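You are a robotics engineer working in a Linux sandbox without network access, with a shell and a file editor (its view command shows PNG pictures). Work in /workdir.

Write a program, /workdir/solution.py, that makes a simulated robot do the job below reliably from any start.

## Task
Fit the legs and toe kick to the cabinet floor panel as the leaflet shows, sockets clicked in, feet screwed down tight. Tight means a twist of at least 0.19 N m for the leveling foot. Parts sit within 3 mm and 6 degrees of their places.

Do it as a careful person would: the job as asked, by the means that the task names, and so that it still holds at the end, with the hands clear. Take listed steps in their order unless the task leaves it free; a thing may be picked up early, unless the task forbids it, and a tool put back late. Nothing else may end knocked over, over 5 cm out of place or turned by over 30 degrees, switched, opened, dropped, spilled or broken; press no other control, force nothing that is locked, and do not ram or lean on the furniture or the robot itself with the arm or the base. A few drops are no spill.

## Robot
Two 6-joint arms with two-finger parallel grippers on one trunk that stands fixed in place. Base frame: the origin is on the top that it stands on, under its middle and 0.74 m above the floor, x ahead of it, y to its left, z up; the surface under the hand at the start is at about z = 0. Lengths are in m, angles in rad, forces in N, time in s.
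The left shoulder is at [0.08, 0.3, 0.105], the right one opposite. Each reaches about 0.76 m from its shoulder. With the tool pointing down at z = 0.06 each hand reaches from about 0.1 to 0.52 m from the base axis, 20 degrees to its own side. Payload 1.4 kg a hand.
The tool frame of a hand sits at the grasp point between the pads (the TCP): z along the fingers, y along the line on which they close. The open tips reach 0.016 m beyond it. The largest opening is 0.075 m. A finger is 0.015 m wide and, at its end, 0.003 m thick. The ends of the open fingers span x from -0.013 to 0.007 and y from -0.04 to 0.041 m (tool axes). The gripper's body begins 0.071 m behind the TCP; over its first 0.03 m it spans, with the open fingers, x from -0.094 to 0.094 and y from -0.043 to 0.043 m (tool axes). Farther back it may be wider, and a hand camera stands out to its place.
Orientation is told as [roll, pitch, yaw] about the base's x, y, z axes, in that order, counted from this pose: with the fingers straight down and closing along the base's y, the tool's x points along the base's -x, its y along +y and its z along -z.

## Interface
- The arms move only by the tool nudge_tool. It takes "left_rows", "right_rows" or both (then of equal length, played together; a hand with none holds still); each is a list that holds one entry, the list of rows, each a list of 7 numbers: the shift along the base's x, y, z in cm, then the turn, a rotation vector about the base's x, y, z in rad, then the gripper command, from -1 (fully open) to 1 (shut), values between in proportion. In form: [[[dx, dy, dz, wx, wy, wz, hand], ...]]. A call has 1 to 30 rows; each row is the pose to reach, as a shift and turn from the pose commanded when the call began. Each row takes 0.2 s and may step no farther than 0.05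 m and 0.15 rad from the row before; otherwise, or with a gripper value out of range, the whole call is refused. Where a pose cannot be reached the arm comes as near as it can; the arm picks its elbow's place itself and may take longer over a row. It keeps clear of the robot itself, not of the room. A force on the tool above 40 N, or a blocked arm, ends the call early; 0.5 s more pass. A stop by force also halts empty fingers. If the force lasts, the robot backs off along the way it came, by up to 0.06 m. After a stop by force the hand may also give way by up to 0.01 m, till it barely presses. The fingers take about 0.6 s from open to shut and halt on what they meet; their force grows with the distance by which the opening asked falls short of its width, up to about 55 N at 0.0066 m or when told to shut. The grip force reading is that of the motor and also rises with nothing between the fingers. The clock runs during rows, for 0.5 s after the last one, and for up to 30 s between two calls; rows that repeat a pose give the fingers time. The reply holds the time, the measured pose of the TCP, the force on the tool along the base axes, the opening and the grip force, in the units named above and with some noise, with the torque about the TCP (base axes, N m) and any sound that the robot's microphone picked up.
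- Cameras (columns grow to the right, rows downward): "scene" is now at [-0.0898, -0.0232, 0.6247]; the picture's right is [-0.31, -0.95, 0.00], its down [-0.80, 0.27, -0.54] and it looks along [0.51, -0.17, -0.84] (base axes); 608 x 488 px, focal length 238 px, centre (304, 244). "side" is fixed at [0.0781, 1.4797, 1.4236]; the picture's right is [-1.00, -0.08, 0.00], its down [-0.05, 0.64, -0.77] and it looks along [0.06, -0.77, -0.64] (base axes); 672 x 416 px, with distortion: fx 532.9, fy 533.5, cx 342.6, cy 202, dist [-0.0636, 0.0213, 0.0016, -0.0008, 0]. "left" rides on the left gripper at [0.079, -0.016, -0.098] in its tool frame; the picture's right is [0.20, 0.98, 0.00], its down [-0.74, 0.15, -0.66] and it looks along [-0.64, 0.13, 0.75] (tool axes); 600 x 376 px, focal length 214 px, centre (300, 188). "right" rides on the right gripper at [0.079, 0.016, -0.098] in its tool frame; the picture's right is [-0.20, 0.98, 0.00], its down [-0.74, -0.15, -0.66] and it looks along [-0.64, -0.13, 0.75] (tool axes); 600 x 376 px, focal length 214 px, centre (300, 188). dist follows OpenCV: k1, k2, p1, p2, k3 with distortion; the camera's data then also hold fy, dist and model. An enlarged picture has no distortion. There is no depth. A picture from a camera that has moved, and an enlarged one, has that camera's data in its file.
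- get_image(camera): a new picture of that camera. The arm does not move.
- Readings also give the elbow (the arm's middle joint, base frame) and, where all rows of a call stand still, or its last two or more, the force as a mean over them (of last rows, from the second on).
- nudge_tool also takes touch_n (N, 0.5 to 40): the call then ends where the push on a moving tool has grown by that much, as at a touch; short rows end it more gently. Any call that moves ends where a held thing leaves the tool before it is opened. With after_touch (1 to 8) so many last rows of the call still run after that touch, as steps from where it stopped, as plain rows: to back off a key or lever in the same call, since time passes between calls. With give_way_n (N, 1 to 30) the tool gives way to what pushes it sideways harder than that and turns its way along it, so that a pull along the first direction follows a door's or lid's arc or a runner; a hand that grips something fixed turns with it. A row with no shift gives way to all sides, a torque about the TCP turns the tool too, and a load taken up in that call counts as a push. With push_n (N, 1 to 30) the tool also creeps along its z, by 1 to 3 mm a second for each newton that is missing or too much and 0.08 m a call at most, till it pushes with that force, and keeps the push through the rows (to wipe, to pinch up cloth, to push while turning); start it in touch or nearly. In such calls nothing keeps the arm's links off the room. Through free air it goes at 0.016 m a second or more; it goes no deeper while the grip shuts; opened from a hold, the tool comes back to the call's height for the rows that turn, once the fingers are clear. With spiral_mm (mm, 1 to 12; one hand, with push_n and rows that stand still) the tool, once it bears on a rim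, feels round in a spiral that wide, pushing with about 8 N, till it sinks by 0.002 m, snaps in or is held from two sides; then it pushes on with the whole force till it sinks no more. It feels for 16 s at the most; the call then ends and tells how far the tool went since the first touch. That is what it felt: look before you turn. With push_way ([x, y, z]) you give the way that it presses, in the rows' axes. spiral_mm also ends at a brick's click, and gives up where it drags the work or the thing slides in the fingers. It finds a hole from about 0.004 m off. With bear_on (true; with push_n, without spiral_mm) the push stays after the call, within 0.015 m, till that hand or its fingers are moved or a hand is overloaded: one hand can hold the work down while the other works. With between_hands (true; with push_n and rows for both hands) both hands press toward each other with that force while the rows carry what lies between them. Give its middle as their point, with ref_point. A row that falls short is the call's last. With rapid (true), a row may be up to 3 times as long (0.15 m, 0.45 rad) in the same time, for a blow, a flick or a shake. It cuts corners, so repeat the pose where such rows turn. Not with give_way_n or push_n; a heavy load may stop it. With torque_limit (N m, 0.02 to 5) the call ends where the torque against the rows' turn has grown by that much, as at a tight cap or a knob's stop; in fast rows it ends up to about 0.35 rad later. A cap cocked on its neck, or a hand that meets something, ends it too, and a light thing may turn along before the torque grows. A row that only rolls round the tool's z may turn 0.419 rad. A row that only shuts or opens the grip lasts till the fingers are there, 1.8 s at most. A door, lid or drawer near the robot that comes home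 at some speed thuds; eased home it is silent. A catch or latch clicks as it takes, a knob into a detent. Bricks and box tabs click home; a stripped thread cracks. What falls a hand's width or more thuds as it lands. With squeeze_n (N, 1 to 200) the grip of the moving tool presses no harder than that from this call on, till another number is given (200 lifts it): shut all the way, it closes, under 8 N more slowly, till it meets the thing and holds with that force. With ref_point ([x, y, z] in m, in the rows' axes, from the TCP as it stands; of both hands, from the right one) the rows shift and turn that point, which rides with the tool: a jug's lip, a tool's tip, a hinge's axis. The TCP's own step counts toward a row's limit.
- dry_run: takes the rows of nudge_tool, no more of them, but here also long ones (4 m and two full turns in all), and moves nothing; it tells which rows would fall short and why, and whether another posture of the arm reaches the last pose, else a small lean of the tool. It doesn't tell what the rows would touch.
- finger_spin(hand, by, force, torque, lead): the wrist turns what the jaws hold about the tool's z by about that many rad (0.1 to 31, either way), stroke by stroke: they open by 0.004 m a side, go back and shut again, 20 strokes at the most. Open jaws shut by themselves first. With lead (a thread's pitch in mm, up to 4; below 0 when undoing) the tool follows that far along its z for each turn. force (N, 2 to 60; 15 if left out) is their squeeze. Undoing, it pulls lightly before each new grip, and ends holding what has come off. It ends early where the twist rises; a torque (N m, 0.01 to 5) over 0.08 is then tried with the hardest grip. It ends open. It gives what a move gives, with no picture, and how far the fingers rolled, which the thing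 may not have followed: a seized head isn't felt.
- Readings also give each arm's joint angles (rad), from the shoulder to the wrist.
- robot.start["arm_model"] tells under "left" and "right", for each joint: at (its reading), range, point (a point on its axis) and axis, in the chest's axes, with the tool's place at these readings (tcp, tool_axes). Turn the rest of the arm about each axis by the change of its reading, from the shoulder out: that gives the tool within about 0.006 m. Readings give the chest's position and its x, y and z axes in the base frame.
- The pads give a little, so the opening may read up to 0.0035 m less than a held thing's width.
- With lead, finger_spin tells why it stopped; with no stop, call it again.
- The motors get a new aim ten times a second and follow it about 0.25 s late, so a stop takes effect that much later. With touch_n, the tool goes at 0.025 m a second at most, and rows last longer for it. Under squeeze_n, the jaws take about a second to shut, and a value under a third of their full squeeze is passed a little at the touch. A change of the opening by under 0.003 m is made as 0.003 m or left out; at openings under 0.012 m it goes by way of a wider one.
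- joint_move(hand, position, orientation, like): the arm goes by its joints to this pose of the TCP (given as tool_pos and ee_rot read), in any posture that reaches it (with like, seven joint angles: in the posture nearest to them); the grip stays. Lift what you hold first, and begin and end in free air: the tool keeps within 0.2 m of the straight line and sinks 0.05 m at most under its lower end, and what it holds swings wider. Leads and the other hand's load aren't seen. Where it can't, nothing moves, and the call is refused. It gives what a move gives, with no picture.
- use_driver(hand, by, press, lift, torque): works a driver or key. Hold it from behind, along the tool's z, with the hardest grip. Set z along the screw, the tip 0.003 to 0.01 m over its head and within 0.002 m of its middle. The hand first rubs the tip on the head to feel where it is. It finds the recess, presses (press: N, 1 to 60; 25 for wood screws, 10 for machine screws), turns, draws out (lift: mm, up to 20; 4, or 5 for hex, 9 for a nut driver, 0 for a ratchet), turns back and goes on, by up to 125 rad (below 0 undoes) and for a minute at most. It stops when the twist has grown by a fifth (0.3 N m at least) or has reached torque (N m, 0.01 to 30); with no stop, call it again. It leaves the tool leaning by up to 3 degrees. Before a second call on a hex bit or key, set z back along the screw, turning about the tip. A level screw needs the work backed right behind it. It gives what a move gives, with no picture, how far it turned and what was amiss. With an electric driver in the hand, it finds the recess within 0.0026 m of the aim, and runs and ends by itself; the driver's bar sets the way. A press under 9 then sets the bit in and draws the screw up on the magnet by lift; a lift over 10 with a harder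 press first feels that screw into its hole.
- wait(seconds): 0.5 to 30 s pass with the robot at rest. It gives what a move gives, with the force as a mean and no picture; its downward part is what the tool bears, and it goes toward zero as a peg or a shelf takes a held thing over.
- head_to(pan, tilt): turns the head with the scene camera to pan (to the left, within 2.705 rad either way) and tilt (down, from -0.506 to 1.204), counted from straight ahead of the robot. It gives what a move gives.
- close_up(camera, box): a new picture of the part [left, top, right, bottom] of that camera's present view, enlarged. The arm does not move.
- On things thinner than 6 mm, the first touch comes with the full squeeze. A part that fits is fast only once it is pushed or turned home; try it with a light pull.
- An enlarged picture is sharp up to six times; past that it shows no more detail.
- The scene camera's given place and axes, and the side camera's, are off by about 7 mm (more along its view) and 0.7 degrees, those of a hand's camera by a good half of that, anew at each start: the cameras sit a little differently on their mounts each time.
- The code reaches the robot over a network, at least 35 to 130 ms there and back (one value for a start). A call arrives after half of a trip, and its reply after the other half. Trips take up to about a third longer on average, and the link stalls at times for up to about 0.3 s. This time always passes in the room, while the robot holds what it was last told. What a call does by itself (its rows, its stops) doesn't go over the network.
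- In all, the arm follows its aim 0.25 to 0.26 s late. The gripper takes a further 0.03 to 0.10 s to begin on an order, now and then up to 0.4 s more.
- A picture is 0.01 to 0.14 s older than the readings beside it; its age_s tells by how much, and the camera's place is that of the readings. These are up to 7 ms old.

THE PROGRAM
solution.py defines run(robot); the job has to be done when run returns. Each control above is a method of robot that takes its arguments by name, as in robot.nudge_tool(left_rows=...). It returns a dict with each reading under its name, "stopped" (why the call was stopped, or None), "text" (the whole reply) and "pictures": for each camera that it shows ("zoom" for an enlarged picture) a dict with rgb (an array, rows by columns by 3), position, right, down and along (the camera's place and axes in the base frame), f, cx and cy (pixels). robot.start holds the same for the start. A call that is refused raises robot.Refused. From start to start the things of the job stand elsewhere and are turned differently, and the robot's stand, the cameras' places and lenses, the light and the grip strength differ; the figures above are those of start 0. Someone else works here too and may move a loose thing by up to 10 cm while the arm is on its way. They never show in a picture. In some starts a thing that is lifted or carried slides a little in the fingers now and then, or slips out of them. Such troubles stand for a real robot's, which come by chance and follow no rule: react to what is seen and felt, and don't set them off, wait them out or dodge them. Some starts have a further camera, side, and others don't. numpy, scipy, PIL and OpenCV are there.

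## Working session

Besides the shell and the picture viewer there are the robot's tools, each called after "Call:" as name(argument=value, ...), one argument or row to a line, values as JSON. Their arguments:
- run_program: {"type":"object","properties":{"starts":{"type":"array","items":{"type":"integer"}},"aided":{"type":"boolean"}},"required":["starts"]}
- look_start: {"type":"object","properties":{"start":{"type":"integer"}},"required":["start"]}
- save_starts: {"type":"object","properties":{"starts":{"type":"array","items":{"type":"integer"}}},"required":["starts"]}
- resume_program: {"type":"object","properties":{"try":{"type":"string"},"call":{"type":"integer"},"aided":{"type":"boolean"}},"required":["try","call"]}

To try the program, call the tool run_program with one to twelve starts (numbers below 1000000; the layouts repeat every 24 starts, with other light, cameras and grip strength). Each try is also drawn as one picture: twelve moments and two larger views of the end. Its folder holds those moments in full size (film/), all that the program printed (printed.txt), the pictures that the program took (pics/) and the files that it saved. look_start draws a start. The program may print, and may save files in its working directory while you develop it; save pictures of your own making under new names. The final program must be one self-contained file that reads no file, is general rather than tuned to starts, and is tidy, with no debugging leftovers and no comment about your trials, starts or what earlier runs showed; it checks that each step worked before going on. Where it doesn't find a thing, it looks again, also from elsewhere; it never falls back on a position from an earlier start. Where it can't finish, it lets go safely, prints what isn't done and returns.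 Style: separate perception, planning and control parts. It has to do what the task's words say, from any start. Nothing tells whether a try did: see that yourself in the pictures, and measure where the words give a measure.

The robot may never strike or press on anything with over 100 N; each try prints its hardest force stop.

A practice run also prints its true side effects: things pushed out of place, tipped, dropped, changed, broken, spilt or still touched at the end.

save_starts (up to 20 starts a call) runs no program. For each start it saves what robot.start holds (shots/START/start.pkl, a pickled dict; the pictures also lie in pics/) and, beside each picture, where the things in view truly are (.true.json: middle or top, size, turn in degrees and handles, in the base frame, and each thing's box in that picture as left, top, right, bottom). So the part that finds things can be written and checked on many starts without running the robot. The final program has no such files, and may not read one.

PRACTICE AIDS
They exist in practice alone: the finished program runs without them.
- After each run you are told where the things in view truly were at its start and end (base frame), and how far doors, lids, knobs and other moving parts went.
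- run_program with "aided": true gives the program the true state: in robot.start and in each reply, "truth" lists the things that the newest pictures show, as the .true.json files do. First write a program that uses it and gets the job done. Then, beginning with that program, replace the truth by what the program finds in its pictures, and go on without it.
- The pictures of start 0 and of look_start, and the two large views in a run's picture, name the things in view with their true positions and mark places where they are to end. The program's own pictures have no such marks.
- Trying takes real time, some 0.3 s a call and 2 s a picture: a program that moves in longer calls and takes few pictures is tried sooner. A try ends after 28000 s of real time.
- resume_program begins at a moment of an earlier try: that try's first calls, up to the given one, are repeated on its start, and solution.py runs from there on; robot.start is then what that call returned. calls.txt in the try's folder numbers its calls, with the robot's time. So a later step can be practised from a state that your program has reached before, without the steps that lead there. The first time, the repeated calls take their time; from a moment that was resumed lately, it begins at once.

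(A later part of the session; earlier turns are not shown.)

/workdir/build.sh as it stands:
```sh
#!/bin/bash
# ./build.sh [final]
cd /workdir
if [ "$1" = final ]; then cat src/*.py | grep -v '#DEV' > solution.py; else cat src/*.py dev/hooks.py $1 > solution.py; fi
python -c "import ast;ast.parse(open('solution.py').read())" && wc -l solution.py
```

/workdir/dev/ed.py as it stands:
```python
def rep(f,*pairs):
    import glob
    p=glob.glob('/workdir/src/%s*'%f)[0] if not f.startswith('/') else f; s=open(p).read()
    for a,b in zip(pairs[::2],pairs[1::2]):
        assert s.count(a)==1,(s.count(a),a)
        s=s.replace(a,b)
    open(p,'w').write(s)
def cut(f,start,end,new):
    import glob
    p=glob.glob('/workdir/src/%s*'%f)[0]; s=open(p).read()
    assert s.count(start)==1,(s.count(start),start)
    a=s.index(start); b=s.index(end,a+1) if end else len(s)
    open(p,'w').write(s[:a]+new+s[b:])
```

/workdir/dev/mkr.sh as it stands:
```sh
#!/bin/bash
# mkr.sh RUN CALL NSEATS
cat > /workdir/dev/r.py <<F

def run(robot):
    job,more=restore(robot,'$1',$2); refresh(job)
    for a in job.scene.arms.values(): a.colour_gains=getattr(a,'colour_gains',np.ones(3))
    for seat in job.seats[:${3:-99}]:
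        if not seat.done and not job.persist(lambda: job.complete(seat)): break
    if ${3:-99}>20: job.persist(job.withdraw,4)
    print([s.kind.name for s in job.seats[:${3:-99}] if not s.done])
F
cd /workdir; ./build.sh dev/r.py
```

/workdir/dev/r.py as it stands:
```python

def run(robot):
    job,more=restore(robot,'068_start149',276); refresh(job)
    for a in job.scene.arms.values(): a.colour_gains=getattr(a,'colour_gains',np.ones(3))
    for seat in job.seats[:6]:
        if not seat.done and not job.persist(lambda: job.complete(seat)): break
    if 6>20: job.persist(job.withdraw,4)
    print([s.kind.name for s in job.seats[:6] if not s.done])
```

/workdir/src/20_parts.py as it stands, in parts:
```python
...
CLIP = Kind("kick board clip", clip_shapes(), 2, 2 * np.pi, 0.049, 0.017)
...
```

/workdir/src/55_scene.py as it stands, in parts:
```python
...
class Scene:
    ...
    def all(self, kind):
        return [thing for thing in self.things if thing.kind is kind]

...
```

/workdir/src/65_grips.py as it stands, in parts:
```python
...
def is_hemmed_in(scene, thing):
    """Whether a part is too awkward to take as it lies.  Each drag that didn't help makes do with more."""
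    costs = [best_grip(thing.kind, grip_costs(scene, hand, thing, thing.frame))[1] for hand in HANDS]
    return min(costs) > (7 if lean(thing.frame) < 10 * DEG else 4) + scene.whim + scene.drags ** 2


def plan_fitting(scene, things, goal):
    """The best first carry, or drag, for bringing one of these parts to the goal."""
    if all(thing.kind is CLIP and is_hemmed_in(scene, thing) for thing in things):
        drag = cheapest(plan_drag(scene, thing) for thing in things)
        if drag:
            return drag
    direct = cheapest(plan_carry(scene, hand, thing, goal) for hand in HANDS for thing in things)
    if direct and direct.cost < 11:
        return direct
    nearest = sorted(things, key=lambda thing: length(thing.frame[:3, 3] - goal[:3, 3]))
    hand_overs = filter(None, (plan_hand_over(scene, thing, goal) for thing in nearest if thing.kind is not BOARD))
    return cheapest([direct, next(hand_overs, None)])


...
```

```bash
cd /workdir/dev; cat > e1.py <<'F'
from ed import *
rep('65','''    if all(thing.kind is CLIP and is_hemmed_in(scene, thing) for thing in things):''','''    if scene.drags < 8 and all(thing.kind is CLIP and is_hemmed_in(scene, thing) for thing in things):''')
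F
python e1.py; cd ..; dev/mkr.sh 058_start149 546 11
```

```text
2691 solution.py
```

Call:
resume_program(
  try="runs/058_start149",
  call=546,
  aided=true,
)

```text
start 149: the program ran to its end; ended at 980 s after 51 calls; force stops 0; side effects: none; picture: runs/070_start149/film.png
truly, at the start (base frame, m): leg post middle [0.21, -0.425, 0.057], turned -90.0 degrees; leg post middle [0.28, -0.425, 0.057], turned -90.0 degrees; leg post middle [0.35, -0.425, 0.057], turned -90.0 degrees; leg post middle [0.42, -0.425, 0.057], turned -90.0 degrees; kick board clip middle [0.478, 0.166, 0.015], turned -56.0 degrees; kick board clip middle [0.413, 0.293, 0.015], turned -86.0 degrees; toe kick board middle [0.365, 0.08, 0.042], turned 0.0 degrees; leg socket middle [0.101, 0.083, 0.019], turned -59.0 degrees; leveling foot middle [0.103, -0.48, 0.02], turned -83.0 degrees; leg socket middle [0.192, 0.189, 0.019], turned -78.0 degrees; leveling foot middle [0.152, -0.577, 0.02], turned -52.0 degrees; leg socket middle [0.293, 0.154, 0.019], turned -87.0 degrees; leveling foot middle [0.31, -0.519, 0.02], turned -88.0 degrees; leg socket middle [0.29, 0.234, 0.019], turned -75.0 degrees; leveling foot middle [0.36, -0.615, 0.02], turned -52.0 degrees; screw box middle [0.359, -0.89, 0.298], turned -88.0 degrees
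truly, at the end (base frame, m): leg post middle [0.225, -0.304, 0.075], turned -91.0 degrees; leg post middle [0.225, -0.035, 0.075], turned 29.0 degrees; leg post middle [0.355, -0.304, 0.075], turned -90.0 degrees; leg post middle [0.355, -0.034, 0.075], turned -31.0 degrees; kick board clip middle [0.37, -0.304, 0.038], turned -90.0 degrees; kick board clip middle [0.37, -0.034, 0.038], turned -90.0 degrees; toe kick board middle [0.4, -0.17, 0.062], turned 90.0 degrees; leg socket middle [0.225, -0.305, 0.027], turned -91.0 degrees; leveling foot middle [0.103, -0.48, 0.02], turned -83.0 degrees; leg socket middle [0.355, -0.304, 0.027], turned 150.0 degrees; leveling foot middle [0.152, -0.577, 0.02], turned -52.0 degrees; leg socket middle [0.225, -0.035, 0.027], turned -91.0 degrees; leveling foot middle [0.31, -0.519, 0.02], turned -88.0 degrees; leg socket middle [0.355, -0.034, 0.027], turned -91.0 degrees; leveling foot middle [0.36, -0.615, 0.02], turned -52.0 degrees; cabinet floor panel middle [0.3, -0.169, 0.009], turned -90.0 degrees
Setback: the toe kick board doesn't sit in its place
[]
```

```bash
cd /workdir; grep -n -E "SHIFT|FITTED|lined up|end |SETBACK|gripped|pick miss|aside|MOVED" runs/070_start149/out.txt | cut -c1-200
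```

```text
2:[546 0s] SHIFT
9:[550 7s]    end -6.5 [0.84 0.26]
16:[553 11s]    end -0.75 [0.99 0.33]
24:[558 19s] pick miss [-0.19 -0.24  0.41  1.88 -2.65  0.35] [-0.02  0.69  5.15 -0.04 -4.05  1.83]
26:[559 23s] gripped 0.0118 0.012
27:[559 23s]    lined up [-0.66  3.96 -1.8  -0.75 57.59  4.79] TRUE [ 1.2  4.  -1. ] 4
30:[561 36s]    lined up [-0.99 -0.05 -1.26  0.55  1.66  3.52] TRUE [-0.8 -2.  -1. ] 0
40:[567 43s]    end -0.25 [0.87 0.21]
46:[571 49s]    end 0.0 [0.84 0.39]
47:[571 49s] FITTED toe kick board [ 0.07 -2.08 -2.44 -0.27 66.74  0.67] TRUE [ 1.2 -2.  -1. ] 4
48:[571 49s] SETBACK the toe kick board doesn't sit in its place 
50:[571 49s] SHIFT
59:[575 55s]    end 0.0 [0.92 0.14]
69:[579 60s]    end -1.0 [0.99 0.5 ]
76:[584 68s] pick miss [ 0.13 -0.57  1.17 -1.18 -2.49  0.9 ] [ 0.1   0.38  5.42 -2.15 -4.64  2.57]
78:[585 71s] gripped 0.0118 0.012
79:[585 71s]    lined up [-0.26 -1.7  -2.52 -0.38 68.02  3.97] TRUE [ 2.2 -2.  -1. ] 4
82:[587 84s]    lined up [-0.74 -0.15 -1.77 -0.42  5.19  4.25] TRUE [-0.8 -1.  -1. ] 1
93:[593 91s]    end 0.0 [0.87 0.21]
99:[597 96s]    end 0.0 [0.83 0.47]
100:[597 97s] FITTED toe kick board [ 0.16 -0.45 -1.82 -0.33 60.22  1.39] TRUE [ 1.2 -1.  -1. ] 4
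```

```bash
cd /workdir; cp -r src src_bak_9; ./build.sh
```

```text
2683 solution.py
```

Call:
run_program(
  starts=[171,1055,1099,1043,1081,1091,1083,181,182,183,184,185],
)

```text
start 171: the program ran to its end; ended at 1449 s after 860 calls; force stops 0; side effects: none; picture: runs/071_start171/film.png
truly, at the start (base frame, m): leg post middle [0.21, -0.425, 0.057], turned -90.0 degrees; leg post middle [0.28, -0.425, 0.057], turned -90.0 degrees; leg post middle [0.35, -0.425, 0.057], turned -90.0 degrees; leg post middle [0.42, -0.425, 0.057], turned -90.0 degrees; kick board clip middle [0.383, 0.155, 0.015], turned -98.0 degrees; kick board clip middle [0.486, 0.231, 0.015], turned -94.0 degrees; toe kick board middle [0.365, 0.08, 0.042], turned 0.0 degrees; leg socket middle [0.122, 0.125, 0.019], turned -91.0 degrees; leveling foot middle [0.106, -0.465, 0.02], turned -71.0 degrees; leg socket middle [0.135, 0.214, 0.019], turned -70.0 degrees; leveling foot middle [0.192, -0.537, 0.02], turned -100.0 degrees; leg socket middle [0.263, 0.159, 0.019], turned -62.0 degrees; leveling foot middle [0.298, -0.516, 0.02], turned -79.0 degrees; leg socket middle [0.291, 0.249, 0.019], turned -32.0 degrees; leveling foot middle [0.29, -0.605, 0.02], turned -83.0 degrees; screw box middle [0.358, -0.891, 0.238], turned -86.0 degrees
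truly, at the end (base frame, m): leg post middle [0.226, -0.305, 0.075], turned -33.0 degrees; leg post middle [0.226, -0.035, 0.075], turned -34.0 degrees; leg post middle [0.356, -0.304, 0.075], turned -86.0 degrees; leg post middle [0.356, -0.034, 0.075], turned -27.0 degrees; kick board clip middle [0.371, -0.305, 0.038], turned -90.0 degrees; kick board clip middle [0.37, -0.034, 0.038], turned -90.0 degrees; toe kick board middle [0.401, -0.171, 0.062], turned 90.0 degrees; leg socket middle [0.355, -0.034, 0.027], turned -151.0 degrees; leveling foot middle [0.226, -0.305, 0.124], turned -51.0 degrees; leg socket middle [0.226, -0.305, 0.027], turned -91.0 degrees; leveling foot middle [0.226, -0.035, 0.124], turned -47.0 degrees; leg socket middle [0.356, -0.304, 0.027], turned 150.0 degrees; leveling foot middle [0.356, -0.034, 0.124], turned 34.0 degrees; leg socket middle [0.225, -0.035, 0.027], turned -91.0 degrees; leveling foot middle [0.356, -0.304, 0.124], turned -87.0 degrees; cabinet floor panel middle [0.301, -0.17, 0.009], turned -90.0 degrees
All parts are fitted and the feet are tight.

start 1055: the program ran to its end; ended at 1428 s after 848 calls; force stops 0; side effects: none; picture: runs/071_start1055/film.png
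truly, at the start (base frame, m): leg post middle [0.21, -0.425, 0.057], turned -90.0 degrees; leg post middle [0.28, -0.425, 0.057], turned -90.0 degrees; leg post middle [0.35, -0.425, 0.057], turned -90.0 degrees; leg post middle [0.42, -0.425, 0.057], turned -90.0 degrees; kick board clip middle [0.483, 0.17, 0.015], turned -86.0 degrees; kick board clip middle [0.516, 0.259, 0.015], turned -86.0 degrees; toe kick board middle [0.365, 0.08, 0.042], turned 0.0 degrees; leg socket middle [0.19, 0.174, 0.019], turned -99.0 degrees; leveling foot middle [0.084, -0.509, 0.02], turned -65.0 degrees; leg socket middle [0.088, 0.123, 0.019], turned -64.0 degrees; leveling foot middle [0.146, -0.627, 0.02], turned -45.0 degrees; leg socket middle [0.293, 0.159, 0.019], turned -74.0 degrees; leveling foot middle [0.248, -0.512, 0.02], turned -76.0 degrees; leg socket middle [0.271, 0.275, 0.019], turned -89.0 degrees; leveling foot middle [0.352, -0.536, 0.02], turned -41.0 degrees; screw box middle [0.358, -0.891, 0.238], turned -86.0 degrees
truly, at the end (base frame, m): leg post middle [0.225, -0.305, 0.075], turned -93.0 degrees; leg post middle [0.225, -0.035, 0.075], turned 26.0 degrees; leg post middle [0.355, -0.305, 0.075], turned -88.0 degrees; leg post middle [0.355, -0.035, 0.075], turned -28.0 degrees; kick board clip middle [0.369, -0.305, 0.038], turned -90.0 degrees; kick board clip middle [0.37, -0.035, 0.038], turned -90.0 degrees; toe kick board middle [0.4, -0.17, 0.062], turned 90.0 degrees; leg socket middle [0.355, -0.305, 0.027], turned 149.0 degrees; leveling foot middle [0.225, -0.305, 0.124], turned 87.0 degrees; leg socket middle [0.225, -0.305, 0.027], turned -30.0 degrees; leveling foot middle [0.225, -0.035, 0.124], turned 22.0 degrees; leg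 socket middle [0.355, -0.035, 0.027], turned -31.0 degrees; leveling foot middle [0.355, -0.305, 0.124], turned 37.0 degrees; leveling foot middle [0.355, -0.035, 0.124], turned 74.0 degrees; cabinet floor panel middle [0.3, -0.17, 0.009], turned -90.0 degrees
All parts are fitted and the feet are tight.

start 1099: the program ran to its end; ended at 1562 s after 901 calls; force stops 0; side effects: none; picture: runs/071_start1099/film.png
truly, at the start (base frame, m): leg post middle [0.21, -0.425, 0.057], turned -90.0 degrees; leg post middle [0.28, -0.425, 0.057], turned -90.0 degrees; leg post middle [0.35, -0.425, 0.057], turned -90.0 degrees; leg post middle [0.42, -0.425, 0.057], turned -90.0 degrees; kick board clip middle [0.383, 0.165, 0.015], turned -85.0 degrees; kick board clip middle [0.512, 0.181, 0.015], turned -62.0 degrees; toe kick board middle [0.365, 0.08, 0.042], turned 0.0 degrees; leg socket middle [0.113, 0.142, 0.019], turned -79.0 degrees; leveling foot middle [0.129, -0.51, 0.02], turned -110.0 degrees; leg socket middle [0.159, 0.227, 0.019], turned -53.0 degrees; leveling foot middle [0.17, -0.633, 0.02], turned -88.0 degrees; leg socket middle [0.292, 0.165, 0.019], turned -68.0 degrees; leveling foot middle [0.321, -0.508, 0.02], turned -81.0 degrees; leg socket middle [0.256, 0.298, 0.019], turned -45.0 degrees; leveling foot middle [0.245, -0.632, 0.02], turned -96.0 degrees; screw box middle [0.358, -0.891, 0.238], turned -86.0 degrees
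truly, at the end (base frame, m): leg post middle [0.224, -0.305, 0.075], turned 25.0 degrees; leg post middle [0.224, -0.034, 0.075], turned 27.0 degrees; leg post middle [0.354, -0.305, 0.075], turned -86.0 degrees; leg post middle [0.354, -0.035, 0.075], turned -28.0 degrees; kick board clip middle [0.369, -0.035, 0.038], turned -90.0 degrees; kick board clip middle [0.369, -0.305, 0.038], turned -90.0 degrees; toe kick board middle [0.4, -0.17, 0.062], turned 90.0 degrees; leg socket middle [0.354, -0.305, 0.027], turned 90.0 degrees; leveling foot middle [0.224, -0.305, 0.124], turned 24.0 degrees; leg socket middle [0.224, -0.305, 0.027], turned -32.0 degrees; leveling foot middle [0.224, -0.034, 0.124], turned -12.0 degrees; leg socket middle [0.224, -0.035, 0.027], turned -93.0 degrees; leveling foot middle [0.355, -0.035, 0.124], turned 60.0 degrees; leg socket middle [0.354, -0.035, 0.027], turned -151.0 degrees; leveling foot middle [0.355, -0.305, 0.124], turned -79.0 degrees; cabinet floor panel middle [0.299, -0.17, 0.009], turned -90.0 degrees
Setback: the toe kick board doesn't sit in its place
All parts are fitted and the feet are tight.

start 1043: the program ran to its end; ended at 1331 s after 800 calls; force stops 0; side effects: none; picture: runs/071_start1043/film.png
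truly, at the start (base frame, m): leg post middle [0.21, -0.225, 0.057], turned -90.0 degrees; leg post middle [0.28, -0.225, 0.057], turned -90.0 degrees; leg post middle [0.35, -0.225, 0.057], turned -90.0 degrees; leg post middle [0.42, -0.225, 0.057], turned -90.0 degrees; kick board clip middle [0.356, 0.35, 0.015], turned -95.0 degrees; kick board clip middle [0.39, 0.475, 0.015], turned -87.0 degrees; toe kick board middle [0.365, 0.28, 0.042], turned 0.0 degrees; leg socket middle [0.183, 0.339, 0.019], turned -100.0 degrees; leveling foot middle [0.13, -0.222, 0.02], turned -91.0 degrees; leg socket middle [0.196, 0.488, 0.019], turned -44.0 degrees; leveling foot middle [0.206, -0.321, 0.02], turned -100.0 degrees; leg socket middle [0.27, 0.369, 0.019], turned -83.0 degrees; leveling foot middle [0.412, -0.33, 0.02], turned -113.0 degrees; leg socket middle [0.294, 0.469, 0.019], turned -59.0 degrees; leveling foot middle [0.257, -0.436, 0.02], turned -94.0 degrees; cabinet floor panel middle [0.3, 0.03, 0.009], turned -90.0 degrees
truly, at the end (base frame, m): leg post middle [0.355, 0.165, 0.075], turned -29.0 degrees; leg post middle [0.225, -0.105, 0.075], turned -32.0 degrees; leg post middle [0.355, -0.105, 0.075], turned -88.0 degrees; leg post middle [0.225, 0.165, 0.075], turned 26.0 degrees; kick board clip middle [0.369, -0.105, 0.038], turned -90.0 degrees; kick board clip middle [0.37, 0.165, 0.038], turned -90.0 degrees; toe kick board middle [0.4, 0.032, 0.062], turned -90.0 degrees; leg socket middle [0.224, -0.105, 0.027], turned 90.0 degrees; leveling foot middle [0.224, -0.105, 0.124], turned -165.0 degrees; leg socket middle [0.225, 0.165, 0.027], turned -91.0 degrees; leveling foot middle [0.225, 0.165, 0.124], turned 25.0 degrees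; leg socket middle [0.355, 0.165, 0.027], turned -150.0 degrees; leveling foot middle [0.355, -0.105, 0.124], turned -80.0 degrees; leg socket middle [0.355, -0.105, 0.027], turned 149.0 degrees; leveling foot middle [0.355, 0.165, 0.124], turned -60.0 degrees; screw box middle [0.358, -0.691, 0.238], turned -86.0 degrees
All parts are fitted and the feet are tight.

start 1081: the program ran to its end; ended at 1567 s after 879 calls; force stops 0; side effects: none; picture: runs/071_start1081/film.png
truly, at the start (base frame, m): leg post middle [0.21, -0.425, 0.057], turned -90.0 degrees; leg post middle [0.28, -0.425, 0.057], turned -90.0 degrees; leg post middle [0.35, -0.425, 0.057], turned -90.0 degrees; leg post middle [0.42, -0.425, 0.057], turned -90.0 degrees; kick board clip middle [0.399, 0.171, 0.015], turned -74.0 degrees; kick board clip middle [0.392, 0.279, 0.015], turned -89.0 degrees; toe kick board middle [0.365, 0.08, 0.042], turned 0.0 degrees; leg socket middle [0.149, 0.159, 0.019], turned -90.0 degrees; leveling foot middle [0.113, -0.508, 0.02], turned -76.0 degrees; leg socket middle [0.195, 0.249, 0.019], turned -96.0 degrees; leveling foot middle [0.109, -0.594, 0.02], turned -56.0 degrees; leg socket middle [0.285, 0.158, 0.019], turned -79.0 degrees; leveling foot middle [0.378, -0.549, 0.02], turned -77.0 degrees; leg socket middle [0.289, 0.273, 0.019], turned -31.0 degrees; leveling foot middle [0.264, -0.51, 0.02], turned -72.0 degrees; screw box middle [0.358, -0.891, 0.238], turned -86.0 degrees
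truly, at the end (base frame, m): leg post middle [0.225, -0.305, 0.075], turned -34.0 degrees; leg post middle [0.225, -0.035, 0.075], turned -34.0 degrees; leg post middle [0.355, -0.035, 0.075], turned -28.0 degrees; leg post middle [0.355, -0.305, 0.075], turned -88.0 degrees; kick board clip middle [0.37, -0.305, 0.038], turned -90.0 degrees; kick board clip middle [0.37, -0.035, 0.038], turned -90.0 degrees; toe kick board middle [0.4, -0.17, 0.062], turned 90.0 degrees; leg socket middle [0.355, -0.035, 0.027], turned -152.0 degrees; leveling foot middle [0.225, -0.305, 0.124], turned 52.0 degrees; leg socket middle [0.225, -0.305, 0.027], turned 89.0 degrees; leveling foot middle [0.225, -0.035, 0.124], turned 45.0 degrees; leg socket middle [0.355, -0.305, 0.027], turned 148.0 degrees; leveling foot middle [0.355, -0.305, 0.124], turned -82.0 degrees; leg socket middle [0.225, -0.035, 0.027], turned -91.0 degrees; leveling foot middle [0.356, -0.035, 0.124], turned 40.0 degrees; cabinet floor panel middle [0.3, -0.17, 0.009], turned -90.0 degrees
All parts are fitted and the feet are tight.

start 1091: the program ran to its end; ended at 1550 s after 900 calls; force stops 0; side effects: none; picture: runs/071_start1091/film.png
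truly, at the start (base frame, m): leg post middle [0.21, -0.225, 0.057], turned -90.0 degrees; leg post middle [0.28, -0.225, 0.057], turned -90.0 degrees; leg post middle [0.35, -0.225, 0.057], turned -90.0 degrees; leg post middle [0.42, -0.225, 0.057], turned -90.0 degrees; kick board clip middle [0.356, 0.35, 0.015], turned -95.0 degrees; kick board clip middle [0.39, 0.475, 0.015], turned -87.0 degrees; toe kick board middle [0.365, 0.28, 0.042], turned 0.0 degrees; leg socket middle [0.183, 0.339, 0.019], turned -100.0 degrees; leveling foot middle [0.13, -0.222, 0.02], turned -91.0 degrees; leg socket middle [0.196, 0.488, 0.019], turned -44.0 degrees; leveling foot middle [0.206, -0.321, 0.02], turned -100.0 degrees; leg socket middle [0.27, 0.369, 0.019], turned -83.0 degrees; leveling foot middle [0.412, -0.33, 0.02], turned -113.0 degrees; leg socket middle [0.294, 0.469, 0.019], turned -59.0 degrees; leveling foot middle [0.257, -0.436, 0.02], turned -94.0 degrees; cabinet floor panel middle [0.3, 0.03, 0.009], turned -90.0 degrees
truly, at the end (base frame, m): leg post middle [0.356, 0.165, 0.075], turned -31.0 degrees; leg post middle [0.311, -0.112, 0.038], turned 170.0 degrees; leg post middle [0.355, -0.105, 0.075], turned -87.0 degrees; leg post middle [0.226, 0.165, 0.075], turned 26.0 degrees; kick board clip middle [0.37, -0.105, 0.038], turned -90.0 degrees; kick board clip middle [0.371, 0.165, 0.038], turned -90.0 degrees; toe kick board middle [0.401, 0.029, 0.062], turned -90.0 degrees; leg socket middle [0.225, -0.105, 0.027], turned 89.0 degrees; leveling foot middle [0.322, -0.055, 0.044], turned -5.0 degrees; leg socket middle [0.226, 0.165, 0.027], turned -91.0 degrees; leveling foot middle [0.226, 0.165, 0.124], turned -72.0 degrees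; leg socket middle [0.356, 0.165, 0.027], turned -150.0 degrees; leveling foot middle [0.355, -0.105, 0.124], turned -81.0 degrees; leg socket middle [0.355, -0.105, 0.027], turned -151.0 degrees; leveling foot middle [0.356, 0.165, 0.124], turned -62.0 degrees; screw box middle [0.358, -0.691, 0.238], turned -86.0 degrees
Setback: the leaflet can't be found
Setback: the kick board clip is not where it was
Setback: the fingers missed the foot
Setback: the fingers missed the foot
Setback: the fingers missed the foot
Setback: the fingers missed the foot
Setback: the fingers missed the foot
Setback: the fingers missed the foot
Setback: the fingers missed the foot
Setback: the fingers missed the foot
Setback: the fingers missed the foot
Setback: the fingers missed the foot
Not fitted: leveling foot

start 1083: the program ran to its end; ended at 1492 s after 881 calls; force stops 0; side effects: none; picture: runs/071_start1083/film.png
truly, at the start (base frame, m): leg post middle [0.21, -0.425, 0.057], turned -90.0 degrees; leg post middle [0.28, -0.425, 0.057], turned -90.0 degrees; leg post middle [0.35, -0.425, 0.057], turned -90.0 degrees; leg post middle [0.42, -0.425, 0.057], turned -90.0 degrees; kick board clip middle [0.383, 0.155, 0.015], turned -98.0 degrees; kick board clip middle [0.486, 0.231, 0.015], turned -94.0 degrees; toe kick board middle [0.365, 0.08, 0.042], turned 0.0 degrees; leg socket middle [0.122, 0.125, 0.019], turned -91.0 degrees; leveling foot middle [0.106, -0.465, 0.02], turned -71.0 degrees; leg socket middle [0.135, 0.214, 0.019], turned -70.0 degrees; leveling foot middle [0.192, -0.537, 0.02], turned -100.0 degrees; leg socket middle [0.263, 0.159, 0.019], turned -62.0 degrees; leveling foot middle [0.298, -0.516, 0.02], turned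 -79.0 degrees; leg socket middle [0.291, 0.249, 0.019], turned -32.0 degrees; leveling foot middle [0.29, -0.605, 0.02], turned -83.0 degrees; screw box middle [0.358, -0.891, 0.238], turned -86.0 degrees
truly, at the end (base frame, m): leg post middle [0.226, -0.305, 0.075], turned -36.0 degrees; leg post middle [0.226, -0.035, 0.075], turned -34.0 degrees; leg post middle [0.356, -0.305, 0.075], turned -86.0 degrees; leg post middle [0.356, -0.035, 0.075], turned -27.0 degrees; kick board clip middle [0.371, -0.305, 0.038], turned -90.0 degrees; kick board clip middle [0.371, -0.035, 0.038], turned -90.0 degrees; toe kick board middle [0.401, -0.17, 0.062], turned 90.0 degrees; leg socket middle [0.356, -0.035, 0.027], turned -150.0 degrees; leveling foot middle [0.226, -0.305, 0.124], turned -57.0 degrees; leg socket middle [0.226, -0.305, 0.027], turned -93.0 degrees; leveling foot middle [0.226, -0.035, 0.124], turned -49.0 degrees; leg socket middle [0.356, -0.305, 0.027], turned 150.0 degrees; leveling foot middle [0.356, -0.035, 0.124], turned 47.0 degrees; leg socket middle [0.226, -0.035, 0.027], turned -91.0 degrees; leveling foot middle [0.356, -0.305, 0.124], turned -76.0 degrees; cabinet floor panel middle [0.301, -0.17, 0.009], turned -90.0 degrees
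All parts are fitted and the feet are tight.

start 181: the program ran to its end; ended at 1428 s after 894 calls; force stops 0; side effects: none; picture: runs/071_start181/film.png
truly, at the start (base frame, m): leg post middle [0.16, -0.475, 0.057], turned -90.0 degrees; leg post middle [0.23, -0.475, 0.057], turned -90.0 degrees; leg post middle [0.3, -0.475, 0.057], turned -90.0 degrees; leg post middle [0.37, -0.475, 0.057], turned -90.0 degrees; kick board clip middle [0.455, 0.108, 0.015], turned -90.0 degrees; kick board clip middle [0.309, 0.221, 0.015], turned -114.0 degrees; toe kick board middle [0.315, 0.03, 0.042], turned 0.0 degrees; leg socket middle [0.135, 0.103, 0.019], turned -75.0 degrees; leveling foot middle [0.063, -0.488, 0.02], turned -101.0 degrees; leg socket middle [0.032, 0.125, 0.019], turned -95.0 degrees; leveling foot middle [0.126, -0.616, 0.02], turned -91.0 degrees; leg socket middle [0.253, 0.101, 0.019], turned -86.0 degrees; leveling foot middle [0.294, -0.568, 0.02], turned -92.0 degrees; leg socket middle [0.137, 0.193, 0.019], turned -55.0 degrees; leveling foot middle [0.29, -0.666, 0.02], turned -72.0 degrees; cabinet base leaflet middle [0.56, -0.306, 0.133], turned -94.0 degrees
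truly, at the end (base frame, m): leg post middle [0.174, -0.355, 0.075], turned -93.0 degrees; leg post middle [0.175, -0.085, 0.075], turned 32.0 degrees; leg post middle [0.305, -0.355, 0.075], turned -89.0 degrees; leg post middle [0.305, -0.085, 0.075], turned -27.0 degrees; kick board clip middle [0.319, -0.356, 0.038], turned -91.0 degrees; kick board clip middle [0.32, -0.085, 0.038], turned -90.0 degrees; toe kick board middle [0.35, -0.219, 0.062], turned 90.0 degrees; leg socket middle [0.305, -0.085, 0.027], turned -91.0 degrees; leveling foot middle [0.175, -0.085, 0.124], turned -9.0 degrees; leg socket middle [0.175, -0.085, 0.027], turned -88.0 degrees; leveling foot middle [0.305, -0.355, 0.124], turned -100.0 degrees; leg socket middle [0.304, -0.355, 0.027], turned -153.0 degrees; leveling foot middle [0.305, -0.085, 0.124], turned 31.0 degrees; leg socket middle [0.174, -0.355, 0.027], turned 31.0 degrees; leveling foot middle [0.174, -0.355, 0.124], turned -38.0 degrees; cabinet floor panel middle [0.25, -0.22, 0.009], turned -90.0 degrees
All parts are fitted and the feet are tight.

start 182: the program ran to its end; ended at 1454 s after 859 calls; force stops 0; side effects: none; picture: runs/071_start182/film.png
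truly, at the start (base frame, m): leg post middle [0.21, -0.425, 0.057], turned -90.0 degrees; leg post middle [0.28, -0.425, 0.057], turned -90.0 degrees; leg post middle [0.35, -0.425, 0.057], turned -90.0 degrees; leg post middle [0.42, -0.425, 0.057], turned -90.0 degrees; kick board clip middle [0.422, 0.165, 0.015], turned -64.0 degrees; kick board clip middle [0.453, 0.268, 0.015], turned -117.0 degrees; toe kick board middle [0.365, 0.08, 0.042], turned 0.0 degrees; leg socket middle [0.116, 0.038, 0.019], turned -128.0 degrees; leveling foot middle [0.197, -0.497, 0.02], turned -94.0 degrees; leg socket middle [0.175, 0.164, 0.019], turned -82.0 degrees; leveling foot middle [0.206, -0.611, 0.02], turned -104.0 degrees; leg socket middle [0.294, 0.154, 0.019], turned -79.0 degrees; leveling foot middle [0.4, -0.548, 0.02], turned -96.0 degrees; leg socket middle [0.302, 0.283, 0.019], turned -74.0 degrees; leveling foot middle [0.31, -0.568, 0.02], turned -78.0 degrees; screw box middle [0.359, -0.89, 0.298], turned -88.0 degrees
truly, at the end (base frame, m): leg post middle [0.226, -0.304, 0.075], turned -31.0 degrees; leg post middle [0.224, -0.034, 0.075], turned 28.0 degrees; leg post middle [0.355, -0.303, 0.075], turned -29.0 degrees; leg post middle [0.354, -0.033, 0.075], turned -27.0 degrees; kick board clip middle [0.37, -0.303, 0.038], turned -89.0 degrees; kick board clip middle [0.369, -0.033, 0.038], turned -90.0 degrees; toe kick board middle [0.4, -0.167, 0.062], turned 90.0 degrees; leg socket middle [0.225, -0.304, 0.027], turned -33.0 degrees; leveling foot middle [0.354, -0.033, 0.124], turned 69.0 degrees; leg socket middle [0.355, -0.303, 0.027], turned 148.0 degrees; leveling foot middle [0.226, -0.304, 0.124], turned -116.0 degrees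; leg socket middle [0.224, -0.034, 0.027], turned -150.0 degrees; leveling foot middle [0.356, -0.303, 0.124], turned -114.0 degrees; leg socket middle [0.354, -0.033, 0.027], turned -151.0 degrees; leveling foot middle [0.224, -0.034, 0.124], turned -38.0 degrees; cabinet floor panel middle [0.299, -0.168, 0.009], turned -90.0 degrees
All parts are fitted and the feet are tight.

start 183: the program ran to its end; ended at 1567 s after 886 calls; force stops 0; side effects: none; picture: runs/071_start183/film.png
truly, at the start (base frame, m): leg post middle [0.21, -0.425, 0.057], turned -90.0 degrees; leg post middle [0.28, -0.425, 0.057], turned -90.0 degrees; leg post middle [0.35, -0.425, 0.057], turned -90.0 degrees; leg post middle [0.42, -0.425, 0.057], turned -90.0 degrees; kick board clip middle [0.462, 0.178, 0.015], turned -89.0 degrees; kick board clip middle [0.475, 0.248, 0.015], turned -92.0 degrees; toe kick board middle [0.365, 0.08, 0.042], turned 0.0 degrees; leg socket middle [0.156, 0.151, 0.019], turned -108.0 degrees; leveling foot middle [0.112, -0.494, 0.02], turned -96.0 degrees; leg socket middle [0.193, 0.245, 0.019], turned -103.0 degrees; leveling foot middle [0.155, -0.598, 0.02], turned -43.0 degrees; leg socket middle [0.276, 0.163, 0.019], turned -68.0 degrees; leveling foot middle [0.253, -0.517, 0.02], turned -92.0 degrees; leg socket middle [0.281, 0.275, 0.019], turned -92.0 degrees; leveling foot middle [0.374, -0.569, 0.02], turned -76.0 degrees; screw box middle [0.358, -0.891, 0.238], turned -86.0 degrees
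truly, at the end (base frame, m): leg post middle [0.225, -0.306, 0.075], turned -31.0 degrees; leg post middle [0.225, -0.036, 0.075], turned 22.0 degrees; leg post middle [0.356, -0.306, 0.075], turned -88.0 degrees; leg post middle [0.356, -0.036, 0.075], turned -27.0 degrees; kick board clip middle [0.37, -0.036, 0.038], turned -90.0 degrees; kick board clip middle [0.37, -0.306, 0.038], turned -90.0 degrees; toe kick board middle [0.401, -0.171, 0.062], turned 90.0 degrees; leg socket middle [0.355, -0.036, 0.027], turned -151.0 degrees; leveling foot middle [0.225, -0.305, 0.124], turned 32.0 degrees; leg socket middle [0.226, -0.306, 0.027], turned 29.0 degrees; leveling foot middle [0.225, -0.036, 0.124], turned 9.0 degrees; leg socket middle [0.356, -0.306, 0.027], turned 148.0 degrees; leveling foot middle [0.356, -0.036, 0.124], turned 32.0 degrees; leg socket middle [0.225, -0.036, 0.027], turned -96.0 degrees; leveling foot middle [0.356, -0.306, 0.124], turned -77.0 degrees; cabinet floor panel middle [0.3, -0.171, 0.009], turned -90.0 degrees
Setback: the toe kick board doesn't sit in its place
All parts are fitted and the feet are tight.

start 184: the program ran to its end; ended at 1544 s after 963 calls; force stops 0; side effects: none; picture: runs/071_start184/film.png
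truly, at the start (base frame, m): leg post middle [0.16, -0.475, 0.057], turned -90.0 degrees; leg post middle [0.23, -0.475, 0.057], turned -90.0 degrees; leg post middle [0.3, -0.475, 0.057], turned -90.0 degrees; leg post middle [0.37, -0.475, 0.057], turned -90.0 degrees; kick board clip middle [0.363, 0.116, 0.015], turned -63.0 degrees; kick board clip middle [0.305, 0.253, 0.015], turned -99.0 degrees; toe kick board middle [0.315, 0.03, 0.042], turned 0.0 degrees; leg socket middle [0.141, 0.096, 0.019], turned -102.0 degrees; leveling foot middle [0.139, -0.574, 0.02], turned -91.0 degrees; leg socket middle [0.037, 0.129, 0.019], turned -78.0 degrees; leveling foot middle [0.027, -0.514, 0.02], turned -108.0 degrees; leg socket middle [0.226, 0.106, 0.019], turned -69.0 degrees; leveling foot middle [0.276, -0.562, 0.02], turned -80.0 degrees; leg socket middle [0.196, 0.195, 0.019], turned -36.0 degrees; leveling foot middle [0.335, -0.666, 0.02], turned -59.0 degrees; cabinet base leaflet middle [0.554, -0.342, 0.133], turned -86.0 degrees
truly, at the end (base frame, m): leg post middle [0.174, -0.355, 0.075], turned -93.0 degrees; leg post middle [0.175, -0.085, 0.075], turned 27.0 degrees; leg post middle [0.305, -0.085, 0.075], turned -28.0 degrees; leg post middle [0.305, -0.355, 0.075], turned -88.0 degrees; kick board clip middle [0.319, -0.355, 0.038], turned -90.0 degrees; kick board clip middle [0.319, -0.085, 0.038], turned -90.0 degrees; toe kick board middle [0.35, -0.219, 0.062], turned 90.0 degrees; leg socket middle [0.304, -0.355, 0.027], turned 149.0 degrees; leveling foot middle [0.305, -0.355, 0.124], turned -109.0 degrees; leg socket middle [0.174, -0.355, 0.027], turned 149.0 degrees; leveling foot middle [0.175, -0.085, 0.124], turned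 -20.0 degrees; leg socket middle [0.304, -0.085, 0.027], turned -91.0 degrees; leveling foot middle [0.305, -0.085, 0.124], turned 45.0 degrees; leg socket middle [0.174, -0.085, 0.027], turned -31.0 degrees; leveling foot middle [0.174, -0.355, 0.124], turned 31.0 degrees; cabinet floor panel middle [0.249, -0.22, 0.009], turned -90.0 degrees
Setback: stopped in row 4 (right hand): the held thing left the tool; the commanded pose is now the
Setback: the panel is not where it was
All parts are fitted and the feet are tight.

start 185: the program ran to its end; ended at 1738 s after 1034 calls; force stops 0; side effects: none; picture: runs/071_start185/film.png
truly, at the start (base frame, m): leg post middle [0.21, -0.425, 0.057], turned -90.0 degrees; leg post middle [0.28, -0.425, 0.057], turned -90.0 degrees; leg post middle [0.35, -0.425, 0.057], turned -90.0 degrees; leg post middle [0.42, -0.425, 0.057], turned -90.0 degrees; kick board clip middle [0.395, 0.156, 0.015], turned -97.0 degrees; kick board clip middle [0.392, 0.267, 0.015], turned -59.0 degrees; toe kick board middle [0.358, 0.081, 0.042], turned 0.0 degrees; leg socket middle [0.103, 0.127, 0.019], turned -85.0 degrees; leveling foot middle [0.092, -0.483, 0.02], turned -65.0 degrees; leg socket middle [0.159, 0.225, 0.019], turned -58.0 degrees; leveling foot middle [0.205, -0.631, 0.02], turned -114.0 degrees; leg socket middle [0.293, 0.163, 0.019], turned -74.0 degrees; leveling foot middle [0.3, -0.506, 0.02], turned -72.0 degrees; leg socket middle [0.263, 0.275, 0.019], turned -44.0 degrees; leveling foot middle [0.334, -0.632, 0.02], turned -37.0 degrees
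truly, at the end (base frame, m): leg post middle [0.225, -0.304, 0.075], turned -102.0 degrees; leg post middle [0.221, -0.034, 0.075], turned 30.0 degrees; leg post middle [0.355, -0.302, 0.075], turned -87.0 degrees; leg post middle [0.351, -0.032, 0.075], turned -25.0 degrees; kick board clip middle [0.369, -0.302, 0.038], turned -89.0 degrees; kick board clip middle [0.366, -0.031, 0.038], turned -89.0 degrees; toe kick board middle [0.398, -0.166, 0.062], turned 91.0 degrees; leg socket middle [0.354, -0.302, 0.027], turned 89.0 degrees; leveling foot middle [0.225, -0.304, 0.124], turned 67.0 degrees; leg socket middle [0.224, -0.304, 0.027], turned 79.0 degrees; leveling foot middle [0.221, -0.034, 0.124], turned -45.0 degrees; leg socket middle [0.221, -0.033, 0.027], turned -149.0 degrees; leveling foot middle [0.351, -0.032, 0.124], turned 45.0 degrees; leg socket middle [0.351, -0.032, 0.027], turned -29.0 degrees; leveling foot middle [0.355, -0.302, 0.124], turned -33.0 degrees; cabinet floor panel middle [0.298, -0.167, 0.009], turned -89.0 degrees
Setback: the kick board clip doesn't go in
Setback: the toe kick board doesn't sit in its place
All parts are fitted and the feet are tight.
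```

```bash
cd /workdir; grep -n -E "SETBACK|CARRY|LOST|FORGET|FITTED|pushed|foot (True|False)" runs/071_start1091/out.txt | cut -c1-170 | sed -n 1,200p | tail -75
```

```text
605:[198 670s] FITTED leg socket [ 0.02 -0.06 -0.5   6.34  2.3   3.16] 
607:[198 670s] CARRY left kick board clip [ 0.38  0.47 -0.  ] [0.36 0.16 0.02] True 7.526669076034839 [  0. -10.   0.]
650:[224 730s]    pushed 12 [ 0.48  0.3   0.08  3.39 -6.51  0.68] 
658:[228 734s] FITTED kick board clip [-0.28 -0.12 -0.35  1.43 18.78 -1.51] 
660:[228 735s] CARRY left kick board clip [ 0.35  0.35 -0.  ] [ 0.35 -0.11  0.02] True 9.973533182873064 [ -7.85 -29.31 -29.31]
667:[233 740s] SETBACK the kick board clip is not where it was 
702:[250 764s] CARRY left kick board clip [ 0.39  0.37 -0.  ] [ 0.35 -0.11  0.02] True 9.620502462304792 [ -5.24 -19.54 -29.69]
747:[274 824s]    pushed 12 [ 0.86  0.06  0.2  -2.13 -2.82  3.27] 
757:[278 829s] FITTED kick board clip [ 0.22  0.07 -0.75  4.55 13.4   5.51] 
759:[278 830s] CARRY left leg post [ 0.2  -0.23  0.  ] [0.36 0.16 0.02] True 3.590404229165265 [-17.43 -37.39 -47.9 ]
837:[302 886s]    pushed 12 [ 1.    0.89  1.28  3.94 -0.11  2.56] 
843:[305 891s] FITTED leg post [ 0.57 -0.07  0.06 -4.37 -2.21  0.4 ] 
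845:[305 891s] CARRY right leg post [ 0.35 -0.23  0.  ] [ 0.35 -0.11  0.02] True 1.987150802883164 [  5.24 -19.54  29.69]
921:[329 944s]    pushed 12 [ 0.35  1.37  0.63  3.6  -2.27  5.19] 
931:[332 948s] FITTED leg post [  0.14   0.04  -0.26 -11.79  -1.86   1.76] 
933:[332 948s] CARRY right leg post [ 0.42 -0.23  0.  ] [0.23 0.16 0.02] True 2.1260876091669045 [ -7.85 -29.31 -29.31]
985:[358 1010s]    pushed 12 [-0.85  2.49  0.63  4.43  1.67  2.68] 
992:[361 1014s] FITTED leg post [ 0.23  0.4   0.15  0.58 -5.23  0.  ] 
994:[361 1015s] CARRY right leg post [ 0.28 -0.23  0.  ] [ 0.22 -0.1   0.02] True 2.1650213080196843 [ -1.75 -19.95  -9.9 ]
1071:[384 1078s]    pushed 12 [ 0.97  0.81  1.05  4.15 -3.8   0.14] 
1080:[387 1083s] FITTED leg post [-0.19  0.23 -0.08  0.32 -0.22 -0.01] 
1082:[387 1083s] CARRY left toe kick board [0.37 0.28 0.  ] [0.4  0.03 0.03] True 3.592610403520304 [ 15.69 -15.69  89.  ]
1191:[430 1192s]    pushed 8 [ 0.55 -0.67 -1.54 -0.9  -0.71  0.17] 
1231:[444 1223s] FITTED toe kick board [-0.73 -0.92 -1.08 -1.13 51.72  0.96] 
1233:[444 1223s] CARRY right leveling foot [ 0.25 -0.44 -0.  ] [0.36 0.16 0.11] True 4.655740564251007 [ 10.47 -39.07  28.76]
1299:[480 1339s]    pushed 7 [-0.54  0.74  0.71 -1.69 -1.74  3.77] 
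1303:[483 1343s] FITTED leveling foot [  0.04   0.15  -0.34 -11.88  10.28  -0.7 ] 
1317:[493 1370s]    foot False 7.9483550626005535
1325:[498 1390s]    foot False 6.844491452887666
1333:[503 1411s]    foot False 5.8436241300985765
1341:[508 1431s]    foot False 4.894618995278405
1349:[513 1451s]    foot False 3.830157524393127
1356:[518 1471s]    foot False 2.6441284315564113
1363:[523 1492s]    foot False 1.5246889579024896
1392:[539 1535s]    foot False 0.22077401706784017
1409:[549 1558s]    foot True -0.03222998406732236
1412:[550 1560s] CARRY right leveling foot [ 0.41 -0.33  0.  ] [ 0.35 -0.11  0.11] True 2.193996259787296 [  1.75 -19.95   9.9 ]
1456:[577 1631s]    pushed 7 [-0.79  0.03  0.57  0.32  1.79  2.55] 
1463:[580 1634s] FITTED leveling foot [-0.33 -0.14 -0.33 -4.95 11.29 -1.06] 
1485:[589 1660s]    foot False 7.813022395603067
1497:[594 1682s]    foot False 6.872351683416114
1509:[599 1705s]    foot False 5.716493690368877
1521:[604 1729s]    foot False 4.206180521639916
1532:[609 1750s]    foot False 3.3046331090184204
1543:[614 1774s]    foot False 2.226680807084408
1580:[632 1822s]    foot False 0.9812600058645704
1605:[644 1851s]    foot True 0.7642909921375535
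1608:[648 1853s] CARRY right leveling foot [ 0.2  -0.32  0.  ] [0.23 0.17 0.11] True 3.368465009415038 [ 10.47 -28.76  39.07]
1661:[678 1934s]    pushed 7 [-1.73 -0.46  0.82 -0.8   1.49  4.19] 
1667:[681 1938s] FITTED leveling foot [  0.11   0.18  -0.14 -14.98   5.86  -0.02] 
1686:[692 1965s]    foot False 8.067676067430488
1696:[697 1982s]    foot False 7.291324201903731
1706:[702 2001s]    foot False 6.4189527643026265
1716:[707 2020s]    foot False 5.604019482040562
1726:[712 2039s]    foot False 4.7784664988098635
1735:[717 2057s]    foot False 3.649135312189605
1744:[722 2074s]    foot False 2.7824701787056845
1753:[727 2092s]    foot False 1.9319636164368825
1780:[741 2130s]    foot False 0.8697584446956674
1808:[755 2166s]    foot False 0.15090207158563462
1818:[760 2176s]    foot True 0.42444268933700124
1821:[764 2177s] CARRY right leveling foot [ 0.12 -0.22  0.  ] [ 0.22 -0.1   0.11] True 8.50744066517763 [ 0. 30.  0.]
1860:[795 2255s]    pushed 7 [ 0.93  6.6   4.2  25.07 -4.39  6.71] 
1904:[823 2357s]    pushed 7 [  0.06  -7.33  -3.09 -15.75   2.94   0.14] 
1910:[827 2362s] FITTED leveling foot [-0.   -0.    0.    0.04 -0.04  0.03] 
1922:[833 2372s] SETBACK the fingers missed the foot 
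1936:[840 2379s] SETBACK the fingers missed the foot 
1950:[847 2387s] SETBACK the fingers missed the foot 
1963:[854 2394s] SETBACK the fingers missed the foot 
1977:[861 2401s] SETBACK the fingers missed the foot 
1991:[868 2407s] SETBACK the fingers missed the foot 
2004:[875 2412s] SETBACK the fingers missed the foot 
2018:[882 2418s] SETBACK the fingers missed the foot 
2032:[889 2423s] SETBACK the fingers missed the foot 
2046:[896 2429s] SETBACK the fingers missed the foot 
```

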